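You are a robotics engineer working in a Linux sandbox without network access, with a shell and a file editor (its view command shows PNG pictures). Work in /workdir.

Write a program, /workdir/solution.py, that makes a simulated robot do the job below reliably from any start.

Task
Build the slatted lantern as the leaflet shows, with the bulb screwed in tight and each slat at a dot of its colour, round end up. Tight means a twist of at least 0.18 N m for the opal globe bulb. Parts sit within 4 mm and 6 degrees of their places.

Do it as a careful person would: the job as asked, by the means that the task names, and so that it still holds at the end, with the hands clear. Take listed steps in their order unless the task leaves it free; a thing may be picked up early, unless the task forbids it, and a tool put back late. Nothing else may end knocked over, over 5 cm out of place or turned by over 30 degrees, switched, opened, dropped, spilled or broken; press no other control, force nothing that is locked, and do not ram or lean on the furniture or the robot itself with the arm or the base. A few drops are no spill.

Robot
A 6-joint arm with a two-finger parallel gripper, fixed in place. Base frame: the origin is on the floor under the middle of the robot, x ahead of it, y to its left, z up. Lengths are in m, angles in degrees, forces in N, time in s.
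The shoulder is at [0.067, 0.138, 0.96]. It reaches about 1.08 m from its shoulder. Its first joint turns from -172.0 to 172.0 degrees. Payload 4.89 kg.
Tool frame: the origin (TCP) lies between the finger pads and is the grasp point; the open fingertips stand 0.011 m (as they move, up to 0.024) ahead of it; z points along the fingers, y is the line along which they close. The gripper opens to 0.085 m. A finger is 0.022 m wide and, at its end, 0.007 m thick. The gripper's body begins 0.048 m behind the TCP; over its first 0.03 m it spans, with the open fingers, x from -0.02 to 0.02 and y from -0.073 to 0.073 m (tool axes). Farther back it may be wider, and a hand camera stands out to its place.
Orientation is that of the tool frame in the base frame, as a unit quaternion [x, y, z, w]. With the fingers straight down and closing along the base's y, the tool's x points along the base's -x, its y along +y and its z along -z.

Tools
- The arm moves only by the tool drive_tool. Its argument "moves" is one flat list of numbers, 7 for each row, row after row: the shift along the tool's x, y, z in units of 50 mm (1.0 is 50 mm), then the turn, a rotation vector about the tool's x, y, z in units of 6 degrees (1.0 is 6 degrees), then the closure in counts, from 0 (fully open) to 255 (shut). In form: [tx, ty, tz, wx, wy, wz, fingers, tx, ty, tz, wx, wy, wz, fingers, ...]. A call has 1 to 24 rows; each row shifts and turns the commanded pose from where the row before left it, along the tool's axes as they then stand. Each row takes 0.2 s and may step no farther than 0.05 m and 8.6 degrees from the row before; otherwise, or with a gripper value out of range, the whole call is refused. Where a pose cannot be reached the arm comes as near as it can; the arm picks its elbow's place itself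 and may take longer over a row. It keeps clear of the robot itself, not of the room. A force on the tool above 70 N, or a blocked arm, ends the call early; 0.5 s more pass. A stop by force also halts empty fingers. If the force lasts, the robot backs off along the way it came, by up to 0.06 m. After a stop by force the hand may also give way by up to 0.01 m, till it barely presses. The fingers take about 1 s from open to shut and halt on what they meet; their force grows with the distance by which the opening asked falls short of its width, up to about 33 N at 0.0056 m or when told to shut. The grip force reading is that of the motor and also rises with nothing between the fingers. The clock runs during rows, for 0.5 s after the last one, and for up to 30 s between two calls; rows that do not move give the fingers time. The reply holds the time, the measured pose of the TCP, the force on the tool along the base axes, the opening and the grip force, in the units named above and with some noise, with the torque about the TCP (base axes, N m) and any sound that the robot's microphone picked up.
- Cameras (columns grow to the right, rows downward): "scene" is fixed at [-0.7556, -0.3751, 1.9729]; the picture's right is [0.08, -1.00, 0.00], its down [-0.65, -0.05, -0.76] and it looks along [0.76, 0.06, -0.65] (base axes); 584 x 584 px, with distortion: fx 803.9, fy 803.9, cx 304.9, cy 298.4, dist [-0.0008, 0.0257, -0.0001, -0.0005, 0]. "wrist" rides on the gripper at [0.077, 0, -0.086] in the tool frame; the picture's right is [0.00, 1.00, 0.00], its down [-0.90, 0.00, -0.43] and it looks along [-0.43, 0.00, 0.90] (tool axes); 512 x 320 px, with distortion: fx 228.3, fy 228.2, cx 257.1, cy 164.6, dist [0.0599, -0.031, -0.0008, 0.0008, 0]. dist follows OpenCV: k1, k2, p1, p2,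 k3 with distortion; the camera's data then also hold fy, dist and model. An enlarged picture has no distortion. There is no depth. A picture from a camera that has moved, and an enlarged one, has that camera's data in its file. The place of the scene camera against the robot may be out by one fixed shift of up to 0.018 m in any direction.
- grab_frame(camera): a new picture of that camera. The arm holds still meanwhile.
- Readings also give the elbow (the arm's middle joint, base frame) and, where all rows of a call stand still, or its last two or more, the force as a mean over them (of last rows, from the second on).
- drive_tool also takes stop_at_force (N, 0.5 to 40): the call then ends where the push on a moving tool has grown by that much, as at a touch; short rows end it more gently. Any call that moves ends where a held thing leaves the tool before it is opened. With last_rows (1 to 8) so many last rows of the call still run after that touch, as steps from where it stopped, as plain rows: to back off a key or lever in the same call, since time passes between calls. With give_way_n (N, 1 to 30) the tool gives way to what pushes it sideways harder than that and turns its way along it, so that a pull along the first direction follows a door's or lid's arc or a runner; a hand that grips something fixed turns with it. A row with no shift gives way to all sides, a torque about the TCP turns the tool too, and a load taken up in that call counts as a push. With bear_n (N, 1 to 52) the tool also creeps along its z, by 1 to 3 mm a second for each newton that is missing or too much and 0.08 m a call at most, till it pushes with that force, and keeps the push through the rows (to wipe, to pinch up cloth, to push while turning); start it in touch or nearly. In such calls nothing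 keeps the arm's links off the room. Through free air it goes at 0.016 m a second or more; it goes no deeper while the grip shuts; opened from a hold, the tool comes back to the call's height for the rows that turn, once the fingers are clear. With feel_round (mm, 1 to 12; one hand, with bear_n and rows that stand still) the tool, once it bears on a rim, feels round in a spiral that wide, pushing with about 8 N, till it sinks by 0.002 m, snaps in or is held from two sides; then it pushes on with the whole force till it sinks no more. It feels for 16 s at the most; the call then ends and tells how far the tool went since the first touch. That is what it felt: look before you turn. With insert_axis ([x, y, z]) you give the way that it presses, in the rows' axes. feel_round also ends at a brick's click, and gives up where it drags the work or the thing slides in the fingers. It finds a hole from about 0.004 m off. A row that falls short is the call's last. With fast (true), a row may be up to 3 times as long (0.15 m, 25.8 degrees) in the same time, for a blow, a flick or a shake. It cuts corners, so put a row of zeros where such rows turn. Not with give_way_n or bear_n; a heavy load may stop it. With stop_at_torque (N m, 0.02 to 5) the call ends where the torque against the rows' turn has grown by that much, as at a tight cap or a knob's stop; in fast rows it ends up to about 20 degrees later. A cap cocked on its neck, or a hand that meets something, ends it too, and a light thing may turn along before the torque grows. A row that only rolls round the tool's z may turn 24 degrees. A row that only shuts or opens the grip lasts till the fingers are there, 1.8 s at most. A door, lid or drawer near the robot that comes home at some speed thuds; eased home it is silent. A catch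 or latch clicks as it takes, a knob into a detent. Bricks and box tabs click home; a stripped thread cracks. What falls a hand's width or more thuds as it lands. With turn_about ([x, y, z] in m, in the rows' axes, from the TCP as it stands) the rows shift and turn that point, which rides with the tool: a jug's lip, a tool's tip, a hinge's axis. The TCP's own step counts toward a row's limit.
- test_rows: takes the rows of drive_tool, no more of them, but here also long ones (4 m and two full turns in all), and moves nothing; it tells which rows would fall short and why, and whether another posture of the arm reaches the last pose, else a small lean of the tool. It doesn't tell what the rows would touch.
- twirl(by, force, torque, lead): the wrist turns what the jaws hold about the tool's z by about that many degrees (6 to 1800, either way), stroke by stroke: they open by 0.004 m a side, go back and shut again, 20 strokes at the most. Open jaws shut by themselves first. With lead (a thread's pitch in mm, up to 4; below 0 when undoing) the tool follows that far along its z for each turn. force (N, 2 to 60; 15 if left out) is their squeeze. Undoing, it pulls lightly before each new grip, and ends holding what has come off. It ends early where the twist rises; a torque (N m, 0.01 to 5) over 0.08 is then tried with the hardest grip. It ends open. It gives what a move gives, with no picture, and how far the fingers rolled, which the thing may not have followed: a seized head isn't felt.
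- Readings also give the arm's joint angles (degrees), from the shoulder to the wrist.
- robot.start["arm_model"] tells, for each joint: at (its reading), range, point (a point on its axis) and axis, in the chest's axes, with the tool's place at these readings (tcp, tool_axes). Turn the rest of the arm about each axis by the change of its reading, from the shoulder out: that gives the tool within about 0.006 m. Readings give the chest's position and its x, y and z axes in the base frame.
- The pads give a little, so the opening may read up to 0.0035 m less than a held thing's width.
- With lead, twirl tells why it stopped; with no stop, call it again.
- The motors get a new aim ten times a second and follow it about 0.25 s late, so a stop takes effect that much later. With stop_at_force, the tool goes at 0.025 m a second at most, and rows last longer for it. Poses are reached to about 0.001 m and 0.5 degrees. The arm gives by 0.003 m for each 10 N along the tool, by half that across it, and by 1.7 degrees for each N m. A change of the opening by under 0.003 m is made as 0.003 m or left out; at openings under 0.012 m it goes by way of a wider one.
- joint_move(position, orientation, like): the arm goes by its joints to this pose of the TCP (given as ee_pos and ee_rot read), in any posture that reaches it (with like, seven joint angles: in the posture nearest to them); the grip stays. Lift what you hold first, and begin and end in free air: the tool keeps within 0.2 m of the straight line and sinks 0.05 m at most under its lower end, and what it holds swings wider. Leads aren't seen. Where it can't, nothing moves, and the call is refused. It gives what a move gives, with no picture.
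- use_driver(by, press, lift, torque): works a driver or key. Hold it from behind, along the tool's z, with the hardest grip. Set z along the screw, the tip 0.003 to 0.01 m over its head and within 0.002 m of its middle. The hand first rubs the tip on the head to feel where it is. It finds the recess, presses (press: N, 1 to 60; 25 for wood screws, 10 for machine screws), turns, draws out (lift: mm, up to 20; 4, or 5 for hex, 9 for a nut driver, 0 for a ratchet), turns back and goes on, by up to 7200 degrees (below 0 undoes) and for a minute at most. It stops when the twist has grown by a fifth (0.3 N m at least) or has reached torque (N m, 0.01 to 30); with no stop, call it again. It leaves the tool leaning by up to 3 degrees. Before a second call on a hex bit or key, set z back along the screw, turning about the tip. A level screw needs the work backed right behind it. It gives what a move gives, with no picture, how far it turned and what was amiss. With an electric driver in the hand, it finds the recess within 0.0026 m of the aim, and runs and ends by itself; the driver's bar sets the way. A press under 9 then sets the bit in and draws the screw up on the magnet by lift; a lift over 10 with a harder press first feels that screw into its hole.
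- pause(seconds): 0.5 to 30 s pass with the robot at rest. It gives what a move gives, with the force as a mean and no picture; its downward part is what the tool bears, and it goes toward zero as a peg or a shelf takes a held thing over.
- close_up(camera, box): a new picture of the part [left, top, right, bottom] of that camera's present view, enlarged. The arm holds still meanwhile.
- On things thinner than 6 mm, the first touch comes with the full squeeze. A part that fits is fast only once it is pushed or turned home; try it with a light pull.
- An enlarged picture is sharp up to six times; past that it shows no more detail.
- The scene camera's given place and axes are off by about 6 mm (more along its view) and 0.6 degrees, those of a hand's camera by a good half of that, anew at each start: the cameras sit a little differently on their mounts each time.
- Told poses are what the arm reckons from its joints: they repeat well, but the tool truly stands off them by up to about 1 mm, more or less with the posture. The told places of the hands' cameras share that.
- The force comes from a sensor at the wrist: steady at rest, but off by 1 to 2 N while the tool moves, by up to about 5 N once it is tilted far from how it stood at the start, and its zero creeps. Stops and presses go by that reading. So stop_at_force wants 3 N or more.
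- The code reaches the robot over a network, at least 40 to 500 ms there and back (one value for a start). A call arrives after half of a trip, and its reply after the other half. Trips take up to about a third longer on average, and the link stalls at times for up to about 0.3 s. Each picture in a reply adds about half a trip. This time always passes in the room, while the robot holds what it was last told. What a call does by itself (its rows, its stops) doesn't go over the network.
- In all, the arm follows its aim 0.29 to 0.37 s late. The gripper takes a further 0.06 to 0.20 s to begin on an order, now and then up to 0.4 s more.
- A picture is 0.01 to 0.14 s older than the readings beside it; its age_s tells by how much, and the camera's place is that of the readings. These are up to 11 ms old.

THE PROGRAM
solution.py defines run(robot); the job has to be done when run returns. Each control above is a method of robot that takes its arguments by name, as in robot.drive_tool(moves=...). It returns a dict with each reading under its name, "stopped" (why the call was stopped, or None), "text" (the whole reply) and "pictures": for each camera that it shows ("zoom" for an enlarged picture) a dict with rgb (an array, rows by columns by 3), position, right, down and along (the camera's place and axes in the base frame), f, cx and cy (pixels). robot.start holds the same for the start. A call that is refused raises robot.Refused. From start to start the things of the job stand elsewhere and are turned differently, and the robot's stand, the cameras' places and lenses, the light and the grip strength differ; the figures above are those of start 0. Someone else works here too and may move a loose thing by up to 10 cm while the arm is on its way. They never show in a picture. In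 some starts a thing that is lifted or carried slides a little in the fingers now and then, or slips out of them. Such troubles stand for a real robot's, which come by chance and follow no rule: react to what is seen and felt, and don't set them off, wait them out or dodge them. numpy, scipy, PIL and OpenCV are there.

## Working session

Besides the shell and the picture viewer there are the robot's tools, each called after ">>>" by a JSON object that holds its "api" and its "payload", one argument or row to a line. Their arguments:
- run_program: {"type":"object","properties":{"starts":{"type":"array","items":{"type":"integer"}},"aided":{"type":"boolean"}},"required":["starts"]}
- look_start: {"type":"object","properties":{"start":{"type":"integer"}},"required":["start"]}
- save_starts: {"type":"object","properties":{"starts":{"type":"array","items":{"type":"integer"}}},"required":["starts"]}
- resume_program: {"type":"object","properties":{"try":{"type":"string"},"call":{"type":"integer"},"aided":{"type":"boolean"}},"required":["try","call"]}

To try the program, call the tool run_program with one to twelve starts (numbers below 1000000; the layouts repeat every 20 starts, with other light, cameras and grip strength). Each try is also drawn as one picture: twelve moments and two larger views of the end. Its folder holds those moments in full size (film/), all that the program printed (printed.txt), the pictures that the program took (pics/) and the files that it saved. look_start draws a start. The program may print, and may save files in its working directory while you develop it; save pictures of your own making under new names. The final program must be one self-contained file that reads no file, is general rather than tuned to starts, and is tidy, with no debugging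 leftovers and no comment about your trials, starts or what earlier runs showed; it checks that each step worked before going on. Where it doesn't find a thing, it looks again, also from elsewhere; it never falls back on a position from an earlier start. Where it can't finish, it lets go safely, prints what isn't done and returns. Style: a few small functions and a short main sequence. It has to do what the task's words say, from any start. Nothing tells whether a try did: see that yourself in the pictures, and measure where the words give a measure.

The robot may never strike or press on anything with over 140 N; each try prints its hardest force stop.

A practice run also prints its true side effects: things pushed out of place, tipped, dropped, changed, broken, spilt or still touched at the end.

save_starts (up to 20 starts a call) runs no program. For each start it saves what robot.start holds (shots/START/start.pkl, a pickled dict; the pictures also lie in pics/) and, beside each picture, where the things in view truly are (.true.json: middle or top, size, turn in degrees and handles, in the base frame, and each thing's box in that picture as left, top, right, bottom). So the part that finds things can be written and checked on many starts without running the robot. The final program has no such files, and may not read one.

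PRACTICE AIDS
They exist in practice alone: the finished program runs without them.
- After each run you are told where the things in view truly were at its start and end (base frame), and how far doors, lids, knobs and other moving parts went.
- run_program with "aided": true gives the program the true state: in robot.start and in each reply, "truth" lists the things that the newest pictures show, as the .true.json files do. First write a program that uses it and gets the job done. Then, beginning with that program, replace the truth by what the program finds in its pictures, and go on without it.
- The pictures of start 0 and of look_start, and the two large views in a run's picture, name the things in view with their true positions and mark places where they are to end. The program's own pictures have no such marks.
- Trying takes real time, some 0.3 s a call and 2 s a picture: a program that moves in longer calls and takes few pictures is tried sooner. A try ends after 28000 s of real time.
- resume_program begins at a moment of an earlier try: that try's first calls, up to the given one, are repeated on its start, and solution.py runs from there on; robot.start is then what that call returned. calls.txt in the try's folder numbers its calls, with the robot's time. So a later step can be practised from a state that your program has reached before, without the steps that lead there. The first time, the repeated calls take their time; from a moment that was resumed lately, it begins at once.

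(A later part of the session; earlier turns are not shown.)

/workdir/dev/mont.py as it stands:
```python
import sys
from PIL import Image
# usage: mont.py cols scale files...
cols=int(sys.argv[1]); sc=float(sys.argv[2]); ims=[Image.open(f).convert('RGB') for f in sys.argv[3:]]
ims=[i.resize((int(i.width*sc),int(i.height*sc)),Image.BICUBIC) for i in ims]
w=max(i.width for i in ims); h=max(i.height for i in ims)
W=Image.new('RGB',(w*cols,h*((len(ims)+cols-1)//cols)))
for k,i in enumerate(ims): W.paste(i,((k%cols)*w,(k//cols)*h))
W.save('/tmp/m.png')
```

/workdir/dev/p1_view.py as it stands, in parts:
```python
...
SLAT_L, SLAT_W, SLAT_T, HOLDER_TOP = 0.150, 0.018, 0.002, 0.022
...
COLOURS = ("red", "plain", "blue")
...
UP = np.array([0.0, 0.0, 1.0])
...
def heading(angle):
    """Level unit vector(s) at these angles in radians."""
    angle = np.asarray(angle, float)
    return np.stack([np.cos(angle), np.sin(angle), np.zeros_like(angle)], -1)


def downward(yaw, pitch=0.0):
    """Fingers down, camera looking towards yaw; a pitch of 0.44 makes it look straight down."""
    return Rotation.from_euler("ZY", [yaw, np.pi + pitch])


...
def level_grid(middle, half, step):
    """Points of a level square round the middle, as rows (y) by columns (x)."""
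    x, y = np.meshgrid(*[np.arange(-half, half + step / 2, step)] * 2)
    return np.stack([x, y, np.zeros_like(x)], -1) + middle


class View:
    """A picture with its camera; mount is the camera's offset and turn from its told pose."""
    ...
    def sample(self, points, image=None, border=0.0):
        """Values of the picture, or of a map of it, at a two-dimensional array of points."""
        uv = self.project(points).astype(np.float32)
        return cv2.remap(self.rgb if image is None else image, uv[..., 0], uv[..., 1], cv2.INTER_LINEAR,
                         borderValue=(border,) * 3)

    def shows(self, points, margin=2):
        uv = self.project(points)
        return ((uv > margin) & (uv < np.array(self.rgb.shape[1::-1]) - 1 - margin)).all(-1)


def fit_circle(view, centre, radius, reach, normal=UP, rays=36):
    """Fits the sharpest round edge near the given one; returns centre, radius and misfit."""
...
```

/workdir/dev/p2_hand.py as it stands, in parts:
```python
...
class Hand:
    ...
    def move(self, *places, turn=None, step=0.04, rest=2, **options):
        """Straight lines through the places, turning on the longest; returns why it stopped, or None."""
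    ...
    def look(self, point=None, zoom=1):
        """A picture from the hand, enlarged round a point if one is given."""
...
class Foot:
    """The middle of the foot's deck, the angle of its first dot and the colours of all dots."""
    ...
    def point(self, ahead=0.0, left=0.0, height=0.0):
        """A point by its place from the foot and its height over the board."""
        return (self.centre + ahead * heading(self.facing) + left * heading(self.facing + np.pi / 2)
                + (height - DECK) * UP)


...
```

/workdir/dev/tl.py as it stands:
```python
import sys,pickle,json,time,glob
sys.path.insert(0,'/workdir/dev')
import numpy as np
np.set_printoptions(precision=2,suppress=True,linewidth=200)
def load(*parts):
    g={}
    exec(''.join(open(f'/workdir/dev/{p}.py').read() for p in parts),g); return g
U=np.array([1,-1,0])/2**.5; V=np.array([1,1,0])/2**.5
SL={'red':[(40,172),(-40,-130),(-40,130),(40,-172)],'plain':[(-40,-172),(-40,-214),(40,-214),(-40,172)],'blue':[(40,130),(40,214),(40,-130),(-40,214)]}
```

>>> {"api": "run_program", "payload": {
  "starts": [15]
}}

```text
start 15: the program ran to its end; ended at 5 s after 2 calls; force stops 0; side effects: none; picture: runs/013_start15/film.png
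truly, at the start (base frame, m): diffuser tube middle [0.413, -0.455, 0.809], turned -135.0 degrees; red slat middle [0.828, -0.189, 0.834], turned -45.0 degrees; plain slat middle [0.528, -0.375, 0.834], turned -45.0 degrees; blue slat middle [0.799, -0.218, 0.834], turned -45.0 degrees; red slat middle [0.558, -0.346, 0.834], turned -45.0 degrees; plain slat middle [0.499, -0.405, 0.834], turned -45.0 degrees; blue slat middle [0.858, -0.159, 0.834], turned -45.0 degrees; red slat middle [0.742, -0.162, 0.834], turned -45.0 degrees; plain slat middle [0.555, -0.462, 0.834], turned -45.0 degrees; blue slat middle [0.615, -0.402, 0.834], turned -45.0 degrees; red slat middle [0.585, -0.432, 0.834], turned -45.0 degrees; plain slat middle [0.772, -0.132, 0.834], turned -45.0 degrees; blue slat middle [0.801, -0.102, 0.834], turned -45.0 degrees; lantern lid middle [0.52, -0.553, 0.782], turned -135.0 degrees; opal globe bulb middle [0.89, -0.063, 0.791], turned -135.0 degrees; lantern foot middle [0.696, -0.3, 0.791], turned -135.0 degrees
truly, at the end (base frame, m): diffuser tube middle [0.413, -0.455, 0.809], turned -135.0 degrees; red slat middle [0.828, -0.189, 0.834], turned -45.0 degrees; plain slat middle [0.528, -0.375, 0.834], turned -45.0 degrees; blue slat middle [0.799, -0.218, 0.834], turned -45.0 degrees; red slat middle [0.558, -0.346, 0.834], turned -45.0 degrees; plain slat middle [0.499, -0.405, 0.834], turned -45.0 degrees; blue slat middle [0.858, -0.159, 0.834], turned -45.0 degrees; red slat middle [0.742, -0.162, 0.834], turned -45.0 degrees; plain slat middle [0.555, -0.462, 0.834], turned -45.0 degrees; blue slat middle [0.615, -0.402, 0.834], turned -45.0 degrees; red slat middle [0.585, -0.432, 0.834], turned -45.0 degrees; plain slat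 middle [0.772, -0.132, 0.834], turned -45.0 degrees; blue slat middle [0.801, -0.102, 0.834], turned -45.0 degrees; lantern lid middle [0.52, -0.553, 0.782], turned -135.0 degrees; opal globe bulb middle [0.89, -0.063, 0.791], turned -135.0 degrees; lantern foot middle [0.696, -0.3, 0.791], turned -135.0 degrees
None time_s: 3.3
ee_pos: [0.8688, -0.0568, 1.1415]
ee_rot: [0.0, 1.0, 0.0, 0.002]
contact_force: [-0.4, 0.4, 0.3]
moment: [-0.06, -0.05, 0.0]
gripper_width: 0.0853
grip_force: 0.1
joint angles: [-13.5, 58.2, 0.0, 1.3, 59.7, 90.0, -13.5]
elbow: [0.413, -0.078, 1.184]
out of reach, approached as far as the arm can: row 11 (row 11: joint 3 at its end (1 is at the shoulder); short by 0.021 m and 0.0 degrees)
joints allow a turn about the tool's z of: [180.0, -160.0]
chest position: [-0.0001, 0.0, 0.9601]
chest axes: [[1.0, 0.0001, 0.0], [-0.0001, 1.0, 0.0], [0.0, 0.0, 1.0]]
[ 0.8688 -0.0568  1.1415] [ 0.8697 -0.0559  1.1424]
None time_s: 5.3
ee_pos: [0.7682, -0.0578, 1.1399]
ee_rot: [0.0, 1.0, 0.0, 0.0]
contact_force: [0.4, 0.5, -0.2]
mean force: [0.27, 0.13, -0.53]
moment: [-0.07, 0.07, -0.01]
gripper_width: 0.0853
grip_force: 0.1
joint angles: [-15.5, 29.5, 0.0, 52.9, 82.4, 90.0, -15.5]
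elbow: [0.2629, -0.0488, 1.3301]
joi
[-0.1006 -0.001  -0.0016]
```

```bash
cd /workdir; cat > dev/p3_find.py <<'E'


# ---------------------------------------------------------------- finding the loose parts

def tints(view):
    """Maps of redness, yellowness and lightness against the picture's prevailing grey."""
    log = np.log(cv2.GaussianBlur(view.rgb, (0, 0), 0.6) + 8)
    tint = np.dstack([log[..., 0] - log[..., 1], log[..., 1] - log[..., 2], log[..., 2]])
    return tint - np.median(tint[:200], axis=(0, 1)).astype(np.float32)


def slat_colours(view):
    """How much each pixel looks like a red, a plain and a blue slat."""
    red, yellow, _ = np.moveaxis(tints(view), -1, 0)
    hue = np.degrees(np.arctan2(yellow, red))
    off = np.abs((hue[..., None] - np.array([10, 68, -140]) + 180) % 360 - 180)
    strength = np.hypot(red, yellow)[..., None] / np.array([0.5, 0.25, 0.25])
    return (np.clip((np.array([34, 28, 60]) - off) / 8, 0, 1) * np.clip(2 * strength - 1, 0, 1)).astype(np.float32)


def survey(hand, foot, ahead=-0.065):
    """Pictures from along the whole board."""
    lefts = np.array([0.32, 0.18, 0.04, -0.04, -0.18, -0.32])
    views = []
    for left in lefts if (hand.place - foot.centre) @ heading(foot.facing + np.pi / 2) > 0 else -lefts:
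        hand.move(foot.point(ahead, left, 0.3), turn=downward(foot.facing), rest=3)
        views.append(hand.look())
    return views


def spot_round(views, part, middle, half, step=0.0015):
    """Where the part's rim stands out best in all the views; returns the score and the place."""
    grid = level_grid(middle, half + 0.06, step)
    edge = int(0.06 / step)
    size = len(grid) - 2 * edge
    places = grid[edge:-edge, edge:-edge]
    total, count = 0, 0
    for view in views:
        flat = view.sample(grid, tints(view))[..., part.tint]
        seen = view.shows(places, 15)
        for spoke in heading(np.arange(16) * np.pi / 8)[:, :2]:
            (x, y), (u, v) = np.rint(np.outer(part.contrast, spoke) / step).astype(int) + edge
            total += seen * np.clip((flat[y:y + size, x:x + size] - flat[v:v + size, u:u + size]) / 0.2, -1, 1) / 16
        count += seen
    score = cv2.GaussianBlur(total / np.maximum(count, min(2, len(views))), (0, 0), 0.0015 / step)
    return score, places


def spot_slats(views, foot):
    """Likely tops of standing slats as (colour, top), the likeliest first."""
    grid = level_grid(foot.point(height=SLAT_L), 0.42, 0.002)
    total, count = 0, 0
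    for view in views:
        colours = slat_colours(view)
        wide = cv2.dilate(colours, np.ones((3, 3)))
        seen = view.shows(grid, 8)[..., None]
        below = np.mean([view.sample(grid - depth * UP, wide) for depth in (0.003, 0.012, 0.024)], axis=0)
        total += seen * np.log(0.15 + below * (1 - 0.8 * view.sample(grid + 0.01 * UP, colours)))
        count += seen
    score = cv2.GaussianBlur(np.exp(total / np.maximum(count, 1)) * (count >= 3), (0, 0), 1.0)
    peaks = np.argwhere((score > 0.3) & (score == ndimage.maximum_filter(score, (15, 15, 1))))
    return [(COLOURS[kind], grid[row, column], score[row,column,kind]) for row, column, kind in sorted(peaks, key=lambda p: -score[tuple(p)])]
E
cat > /tmp/a.py <<'E'
from tl import *
g=load('p1_view','p2_hand','p3_find'); globals().update(g)
from PIL import Image
from collections import namedtuple
Part=namedtuple('Part','name radius height tint contrast uv')
P=[Part('bulb',.017,.047,2,(.012,.027),(-5,304)),Part('tube',.028,.1,2,(.027,.0225),(-65,-310.5)),Part('lid',.049,.022,0,(.044,.054),(80,-304))]
for s in (0,3,6,8,16):
    D=pickle.load(open(f'runs/012_start{s}/survey.pkl','rb'))
    foot=Foot(D['foot'][0],D['foot'][1]); foot.facing=D['foot'][2]
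    views=[View(D['pics'][k],D['mount']) for k in (0.32,0.18,0.04,-0.04,-0.18,-0.32)]
    t=time.time(); sl=spot_slats(views,foot); print(s,time.time()-t)
    UV=lambda p:np.array([(p-foot.centre)@U*1e3+25,(p-foot.centre)@V*1e3])
    o=''
    for c,top,scr in sl:
        e=min((UV(top)-q for q in SL[c]),key=np.linalg.norm)
        o+=f' {c[0]}{scr:.2f}({e[0]:.0f},{e[1]:.0f})'
    print(o)
    for p in P:
        t=time.time(); sc,pl=spot_round(views,p,foot.point(height=p.height),0.45)
        sc[np.linalg.norm((pl-foot.centre)[...,:2],axis=-1)<0.09]=0
        i=np.unravel_index(sc.argmax(),sc.shape); far=np.linalg.norm(pl-pl[i],axis=-1)>0.03
        o=f'   {p.name} {sc[i]:.2f} next {sc[far].max():.2f} {UV(pl[i])-p.uv} t{time.time()-t:.1f}'
        v=View(D['pics'][p.name+'1'],D['mount']); sc,pl=spot_round([v],p,pl[i],0.04,0.001)
        i=np.unravel_index(sc.argmax(),sc.shape); far=np.linalg.norm(pl-pl[i],axis=-1)>0.015
        n=UP if p.name!='bulb' else (v.place-pl[i])/np.linalg.norm(v.place-pl[i])
        c,r,m=fit_circle(v,pl[i],p.radius,0.003,n)
        c=v.place+(c-v.place)*(foot.board+p.height-v.place[2])/(c-v.place)[2]
        print(o,f'| close {sc[i]:.2f} next {sc[far].max():.2f}',UV(pl[i])-p.uv,UV(c)-p.uv,round(r*1e3,2),round(m*1e3,2))
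E
/tmp/py /tmp/a.py
```

```text
0 0.8290255069732666
 b1.12(2,-0) b1.12(2,1) b1.12(2,0) p1.10(1,0) r1.09(2,-1) p1.07(4,0) r1.07(4,1) b1.07(6,1) r1.06(2,1) r1.05(6,0) p1.00(3,-1) p0.88(3,1) r0.64(23,102) p0.62(18,-74) r0.59(21,-106) p0.57(-16,-79) p0.57(17,73) p0.49(256,-12) r0.48(34,31) r0.47(34,-34) r0.47(-17,-110) p0.46(-52,-56) p0.46(28,-155) r0.46(-17,-31) p0.46(31,152) r0.46(-17,28) p0.45(190,224) p0.44(-35,-42) r0.44(-18,109) p0.44(21,-100) r0.44(40,-3) p0.43(23,-25) r0.43(20,56) p0.43(145,162) r0.43(35,-7) p0.43(35,-137) p0.42(255,-56) r0.41(-50,-30) p0.40(219,25) p0.40(180,-168) p0.39(267,50) p0.39(189,-134) p0.39(145,6) r0.39(23,-65) r0.38(-25,-109) p0.38(287,16) r0.38(-29,-37) p0.38(283,-90) p0.38(189,87) p0.36(20,42) p0.36(256,231) p0.36(-17,42) p0.36(240,221) p0.36(167,-14) p0.36(-16,-43) p0.35(199,190) p0.35(24,97) p0.34(-21,21) p0.34(273,206) p0.34(199,-56) p0.34(131,116) p0.34(191,8) p0.33(155,-151) b0.33(-36,35) p0.33(200,-32) p0.33(35,15) p0.33(119,179) p0.33(118,217) p0.33(157,-165) p0.32(100,9) p0.32(-18,-103) p0.32(-14,-87) p0.32(-23,-22) p0.32(-16,94) p0.32(179,-96) p0.32(-17,-149) p0.31(197,-52) p0.31(200,-108) p0.31(-16,139) p0.30(155,58) r0.30(-9,-85)
   bulb 0.79 next 0.69 [5.6  2.53] t0.8 | close 0.90 next 0.62 [4.9  4.65] [1.03 0.94] 18.1 0.1
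   tube 0.85 next 0.33 [-0.16 -0.27] t0.8 | close 0.77 next 0.48 [0.55 0.43] [ 1.59 -0.58] 27.54 0.21
   lid 0.84 next 0.32 [-4.09  2.77] t0.7 | close 0.99 next 0.25 [-1.97  0.65] [-1.6   0.58] 48.09 0.06
3 0.7155382633209229
 b1.12(1,2) b1.11(1,2) b1.11(2,3) p1.08(4,0) r1.07(-1,2) p1.07(-1,2) r1.04(3,-0) p1.03(1,1) b1.02(3,1) r0.99(3,0) r0.99(1,2) p0.87(-3,1) r0.63(20,-105) r0.59(23,102) p0.50(-14,-77) r0.49(20,28) r0.48(-18,30) r0.47(21,-61) r0.45(17,-28) p0.45(-48,-58) r0.45(41,-2) p0.44(17,-76) r0.44(-20,-31) r0.44(-18,109) r0.41(-18,-97) p0.40(183,220) r0.39(18,61) p0.39(247,-83) r0.38(-28,-33) p0.38(197,237) r0.37(-16,-112) p0.34(-16,-31) p0.34(284,-83) p0.34(193,80) p0.34(35,134) p0.33(191,-173) p0.33(34,158) b0.33(-39,38) p0.33(-18,43) p0.32(174,-154) p0.32(274,-19) p0.32(276,211) p0.32(203,104) p0.32(262,225) p0.32(-17,-39) p0.31(206,-97) p0.31(-23,101) p0.30(229,23) p0.30(217,-142)
   bulb 0.79 next 0.70 [0.3  3.59] t0.8 | close 0.95 next 0.70 [5.25 4.3 ] [1.28 1.4 ] 18.13 0.13
   tube 0.73 next 0.36 [ 1.97 -0.27] t0.6 | close 0.79 next 0.50 [-0.16  0.43] [ 1.65 -0.41] 27.53 0.23
   lid 0.77 next 0.32 [-1.97  4.89] t0.6 | close 0.99 next 0.29 [-1.26  1.36] [-1.13  0.74] 48.05 0.05
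6 0.6611464023590088
 b1.12(2,0) b1.12(2,-0) b1.12(2,1) p1.09(-2,0) r1.09(3,-1) r1.07(4,1) p1.07(4,0) r1.07(6,0) r1.06(2,-1) b1.02(4,-0) p0.98(3,-1) p0.91(4,2) p0.65(17,-73) r0.58(24,103) r0.56(21,-103) p0.53(16,74) p0.50(27,154) p0.49(23,-152) r0.47(-16,-30) p0.46(23,-98) p0.46(-14,-72) p0.46(149,-15) p0.45(273,-35) p0.44(115,172) r0.44(-17,31) p0.44(-54,-55) p0.43(18,-24) r0.43(20,28) r0.43(18,58) r0.43(-17,-107) r0.43(42,3) p0.43(37,135) p0.42(148,122) r0.42(-53,-27) r0.42(34,-31) r0.41(34,6) r0.39(-31,-36) p0.39(196,68) p0.39(274,-84) p0.39(196,207) r0.39(-17,93) p0.39(-18,-43) r0.38(28,-56) p0.38(180,220) p0.37(-21,-21) p0.37(18,43) p0.37(221,12) p0.37(286,-121) p0.36(222,-103) p0.36(156,153) r0.36(-19,-109) p0.36(191,-154) p0.36(173,-192) p0.36(263,218) p0.35(146,189) p0.34(-20,22) p0.34(247,-77) p0.34(-17,45) p0.34(27,106) b0.34(-38,34) p0.34(-18,100) p0.34(235,-36) p0.33(-7,-83) p0.33(203,177) p0.33(84,87) p0.33(31,22) p0.33(-20,-101) p0.33(-34,32) p0.33(260,-5) p0.33(201,153) p0.32(-6,-172) p0.32(280,207) p0.32(155,92) p0.32(104,-9) p0.32(-20,155) p0.32(-15,-86) p0.32(17,29) p0.31(-13,-137) p0.31(121,109) p0.31(191,-128) p0.31(198,-135) p0.31(228,-60) p0.30(188,-38) p0.30(199,-77)
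   bulb 0.77 next 0.69 [5.6  0.41] t0.6 | close 0.95 next 0.67 [-0.05 -2.42] [0.91 0.99] 17.86 0.1
   tube 0.82 next 0.36 [-1.22  0.79] t0.6 | close 0.74 next 0.50 [0.2  0.79] [ 1.71 -0.34] 27.54 0.25
   lid 0.85 next 0.30 [-4.09  2.77] t0.6 | close 0.99 next 0.27 [-1.97  0.65] [-1.53  0.97] 48.06 0.03
8 0.6893589496612549
 b1.12(1,2) b1.12(1,1) b1.12(3,2) p1.10(2,2) r1.09(4,1) p1.09(4,0) r1.07(1,1) b1.06(3,1) r1.06(3,0) r1.06(1,2) p0.95(-0,-1) p0.90(-6,1) r0.61(24,103) r0.61(23,-102) p0.60(17,-73) p0.48(16,74) p0.48(31,155) p0.48(-13,-73) p0.47(25,-152) r0.46(-17,31) p0.46(-34,10) r0.45(21,30) p0.45(18,-24) p0.44(37,-135) r0.44(-18,-30) p0.43(-51,-55) p0.43(183,222) p0.43(194,211) r0.43(20,59) r0.43(34,-3) r0.43(18,-58) r0.42(41,-2) r0.42(-18,109) r0.42(-17,-96) r0.42(31,-31) r0.41(-50,-27) p0.41(21,-97) p0.39(-35,-42) p0.39(169,138) p0.39(85,80) p0.38(247,-52) r0.38(-29,-34) p0.38(207,111) p0.38(81,152) p0.37(108,71) p0.37(263,-138) p0.37(-17,45) p0.37(122,34) r0.37(-16,-109) p0.37(204,-132) p0.36(85,54) p0.36(200,73) p0.36(236,-120) p0.36(257,221) p0.35(-17,-39) p0.35(-20,101) p0.35(179,-186) p0.35(266,-81) p0.34(129,115) p0.34(34,45) p0.34(27,108) p0.34(271,-39) p0.34(-21,-21) p0.34(119,170) b0.33(-38,37) p0.33(182,108) p0.33(277,210) p0.33(-16,-31) p0.33(-35,30) p0.33(-21,21) p0.32(168,-156) p0.32(-18,145) p0.32(243,29) p0.32(207,-11) p0.32(150,99) p0.32(133,-59) p0.31(-21,-154) p0.31(-15,-86) p0.31(206,-128) p0.31(242,-12) p0.31(201,-79) r0.31(87,107)
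   bulb 0.79 next 0.68 [2.42 3.59] t0.7 | close 0.93 next 0.64 [4.54 4.3 ] [1.01 0.98] 18.03 0.13
   tube 0.79 next 0.35 [-0.16 -0.27] t0.7 | close 0.74 next 0.49 [0.55 0.43] [ 1.83 -0.35] 27.54 0.24
   lid 0.83 next 0.36 [-1.97  4.89] t0.7 | close 0.99 next 0.28 [-1.97  0.65] [-1.39  0.86] 48.14 0.04
16 0.7073237895965576
 b1.13(2,1) b1.12(2,0) b1.12(3,1) p1.10(1,0) p1.07(4,0) b1.07(3,1) p1.07(4,1) r1.06(1,1) r1.04(4,1) r1.00(4,-1) r0.92(2,1) p0.88(3,1) p0.72(-18,-84) r0.63(20,-107) r0.62(23,102) r0.50(-18,-32) r0.48(20,-31) r0.47(20,28) r0.47(-17,28) p0.46(-51,-58) p0.45(20,70) r0.45(18,58) r0.45(40,0) r0.44(-17,-99) r0.44(20,-62) r0.43(-17,96) r0.43(40,-3) p0.42(191,-157) p0.42(260,-8) p0.41(20,-76) p0.40(213,-138) r0.39(-32,-40) p0.39(284,-108) p0.39(172,234) r0.39(-53,-30) r0.37(-18,-114) p0.36(170,-147) p0.35(208,-55) p0.35(175,-5) p0.35(184,-48) p0.35(203,-89) p0.35(247,47) p0.35(214,-1) p0.35(273,115) p0.35(201,-25) p0.34(35,134) p0.33(34,42) p0.33(23,-101) p0.33(250,228) b0.33(-31,-40) p0.33(35,156) p0.33(181,-73) p0.33(222,10) p0.32(291,-79) p0.32(266,91) p0.32(270,-74) p0.32(247,75) p0.32(291,26) p0.32(-17,-42) p0.32(18,-26) p0.31(124,225) p0.31(-17,39) p0.31(221,46) r0.31(-26,-85) p0.30(167,0) p0.30(191,87) r0.30(-22,-64) p0.30(186,172)
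   bulb 0.79 next 0.70 [5.6  2.53] t0.8 | close 0.88 next 0.65 [6.31 4.65] [1.11 1.19] 18.17 0.11
   tube 0.88 next 0.38 [-0.16 -0.27] t0.7 | close 0.82 next 0.45 [0.55 0.43] [ 1.68 -0.52] 27.51 0.24
   lid 0.81 next 0.36 [-4.09  2.77] t0.6 | close 0.99 next 0.25 [-1.26  1.36] [-1.41  0.82] 48.1 0.06
```

```bash
cd /workdir; for r in 005_start1 006_start1 007_start4 008_start4 009_start4 010_start4 011_start4; do echo $r $(ls runs/$r/pics | grep -c png) $(ls runs/$r | tr '\n' ' '); done; ls runs/011_start4/pics | grep png | tr '\n' ' '; cat dev/base.py | head -50
```

```text
005_start1 21 bulb1.pkl bulb1_wrist.png bulb2.pkl bulb2_zoom.png bulb3.pkl bulb3_wrist.png bulb4.pkl bulb4_zoom.png bulb5.pkl bulb5_wrist.png bulb6.pkl bulb6_zoom.png calls.txt film film.png lid1.pkl lid1_wrist.png lid2.pkl lid2_zoom.png lid3.pkl lid3_zoom.png lid4.pkl lid4_zoom.png lid5.pkl lid5_zoom.png pics printed.txt solution.py
006_start1 5 calls.txt film film.png pics printed.txt solution.py
007_start4 18 cal0.pkl cal0_zoom.png cal1.pkl cal10.pkl cal10_zoom.png cal1_zoom.png cal2.pkl cal2_zoom.png cal3.pkl cal3_zoom.png cal4.pkl cal4_zoom.png cal5.pkl cal5_zoom.png cal6.pkl cal6_zoom.png cal7.pkl cal7_zoom.png cal8.pkl cal8_zoom.png cal9.pkl cal9_zoom.png calls.txt film film.png pics printed.txt side11.pkl side11_wrist.png side12.pkl side12_wrist.png side13.pkl side13_wrist.png side14.pkl side14_wrist.png solution.py top.pkl top_wrist.png x.npy
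008_start4 28 all.pkl all_zoom.png blue_in.pkl blue_in_zoom.png blue_pre.pkl blue_pre_zoom.png calls.txt end.pkl end_zoom.png film film.png pics plain_in.pkl plain_in_zoom.png plain_pre.pkl plain_pre_zoom.png printed.txt red_in.pkl red_in_zoom.png red_pre.pkl red_pre_zoom.png solution.py tube0.pkl tube0_wrist.png
009_start4 32 calls.txt film film.png l0.pkl l0_zoom.png l1.pkl l1_zoom.png l2.pkl l2_zoom.png m0.pkl m0_zoom.png m1.pkl m1_zoom.png m2.pkl m2_zoom.png n0.pkl n0_zoom.png n1.pkl n1_zoom.png n2.pkl n2_zoom.png pics printed.txt solution.py t0.pkl t0_zoom.png t1.pkl t10.pkl t10_zoom.png t11.pkl t11_zoom.png t12.pkl t12_zoom.png t13.pkl t13_zoom.png t14.pkl t14_zoom.png t15.pkl t15_zoom.png t16.pkl t16_zoom.png t17.pkl t17_zoom.png t1_zoom.png t2.pkl t2_zoom.png t3.pkl t3_zoom.png t4.pkl t4_zoom.png t5.pkl t5_zoom.png t6.pkl t6_zoom.png t7.pkl t7_zoom.png t8.pkl t8_zoom.png t9.pkl t9_zoom.png
010_start4 22 calls.txt film film.png pics printed.txt solution.py
011_start4 2 calls.txt film film.png pics printed.txt solution.py
000_scene.png 000_wrist.png import numpy as np, cv2, pickle
from scipy.spatial.transform import Rotation as Rot
np.set_printoptions(precision=4,suppress=True,linewidth=200)
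def down(yaw,pitch=0):
    """tool pointing down, camera looking along heading yaw (deg)"""
    return Rot.from_euler('z',yaw,degrees=True)*Rot.from_quat([0,1,0,0])*Rot.from_euler('y',pitch,degrees=True)
class Arm:
    def __init__(s,robot):
        s.r=robot; s.last=robot.start; s.grip=0; s.n=0; s.Rc=s.R
    @property
    def p(s): return np.array(s.last['ee_pos'],float)
    @property
    def R(s): return Rot.from_quat(s.last['ee_rot'])
    def rows(s,p,R,step=0.045,p0=None,R0=None):
        p0=s.p if p0 is None else p0; R0=s.R if R0 is None else R0
        rv=(R0.inv()*R).as_rotvec()
        n=int(max(1,np.ceil(np.linalg.norm(p-p0)/step),np.ceil(np.degrees(np.linalg.norm(rv))/8.3)))
        out=[]
        for i in range(n):
            Ri=R0*Rot.from_rotvec(rv*i/n)
            out.append([*(Ri.inv().apply((p-p0)/n)/0.05),*(np.degrees(rv)/n/6),s.grip])
        return out
    def drive(s,rows,**k):
        for i in range(0,len(rows),24):
            s.last=s.r.drive_tool(moves=[float(x) for r in rows[i:i+24] for x in r],**k)
            if s.last['stopped']: print('stopped',s.last['stopped']); break
        return s.last
    def go(s,p,R=None,step=0.045,**k):
        p=np.array(p,float); R=s.Rc if R is None else R
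        s.Rc=R
        return s.drive(s.rows(p,R,step)+[[0]*6+[s.grip]]*(0 if k else 2),**k)
    def fine(s,p,R=None):
        s.go(p,R); s.go(p,R)
    def fingers(s,g,n=1):
        s.grip=g
        return s.drive([[0,0,0,0,0,0,g]]*n)
    def save(s,rep,name):
        pickle.dump(rep,open(name+'.pkl','wb'))
        for c,p in rep['pictures'].items():
            cv2.imwrite(f'{name}_{c}.png',p['rgb'][:,:,::-1])
    def show(s,tag=''):
        l=s.last
        print(tag,'t',l['time_s'],'p',s.p,'F',l['contact_force'],'M',l['moment'],'w',l['gripper_width'],l['grip_force'],l['stopped'],list(l.get('pictures',{})))
def mat(robot):
    t=robot.start['truth']
    t=t['things'] if isinstance(t,dict) else t
    c=np.mean([x['centre'] for x in t if 'slat' in x['name']],0)
    return c
U=np.array([1,-1,0])/2**.5; V=np.array([1,1,0])/2**.5
def proj(cam,P):
```

```bash
cd /workdir; python dev/mont.py 3 1 runs/008_start4/{red,plain,blue}_pre_zoom.png runs/009_start4/{l0,m0,n0,t0,t5,t11}_zoom.png
```

```text
(no output)
```

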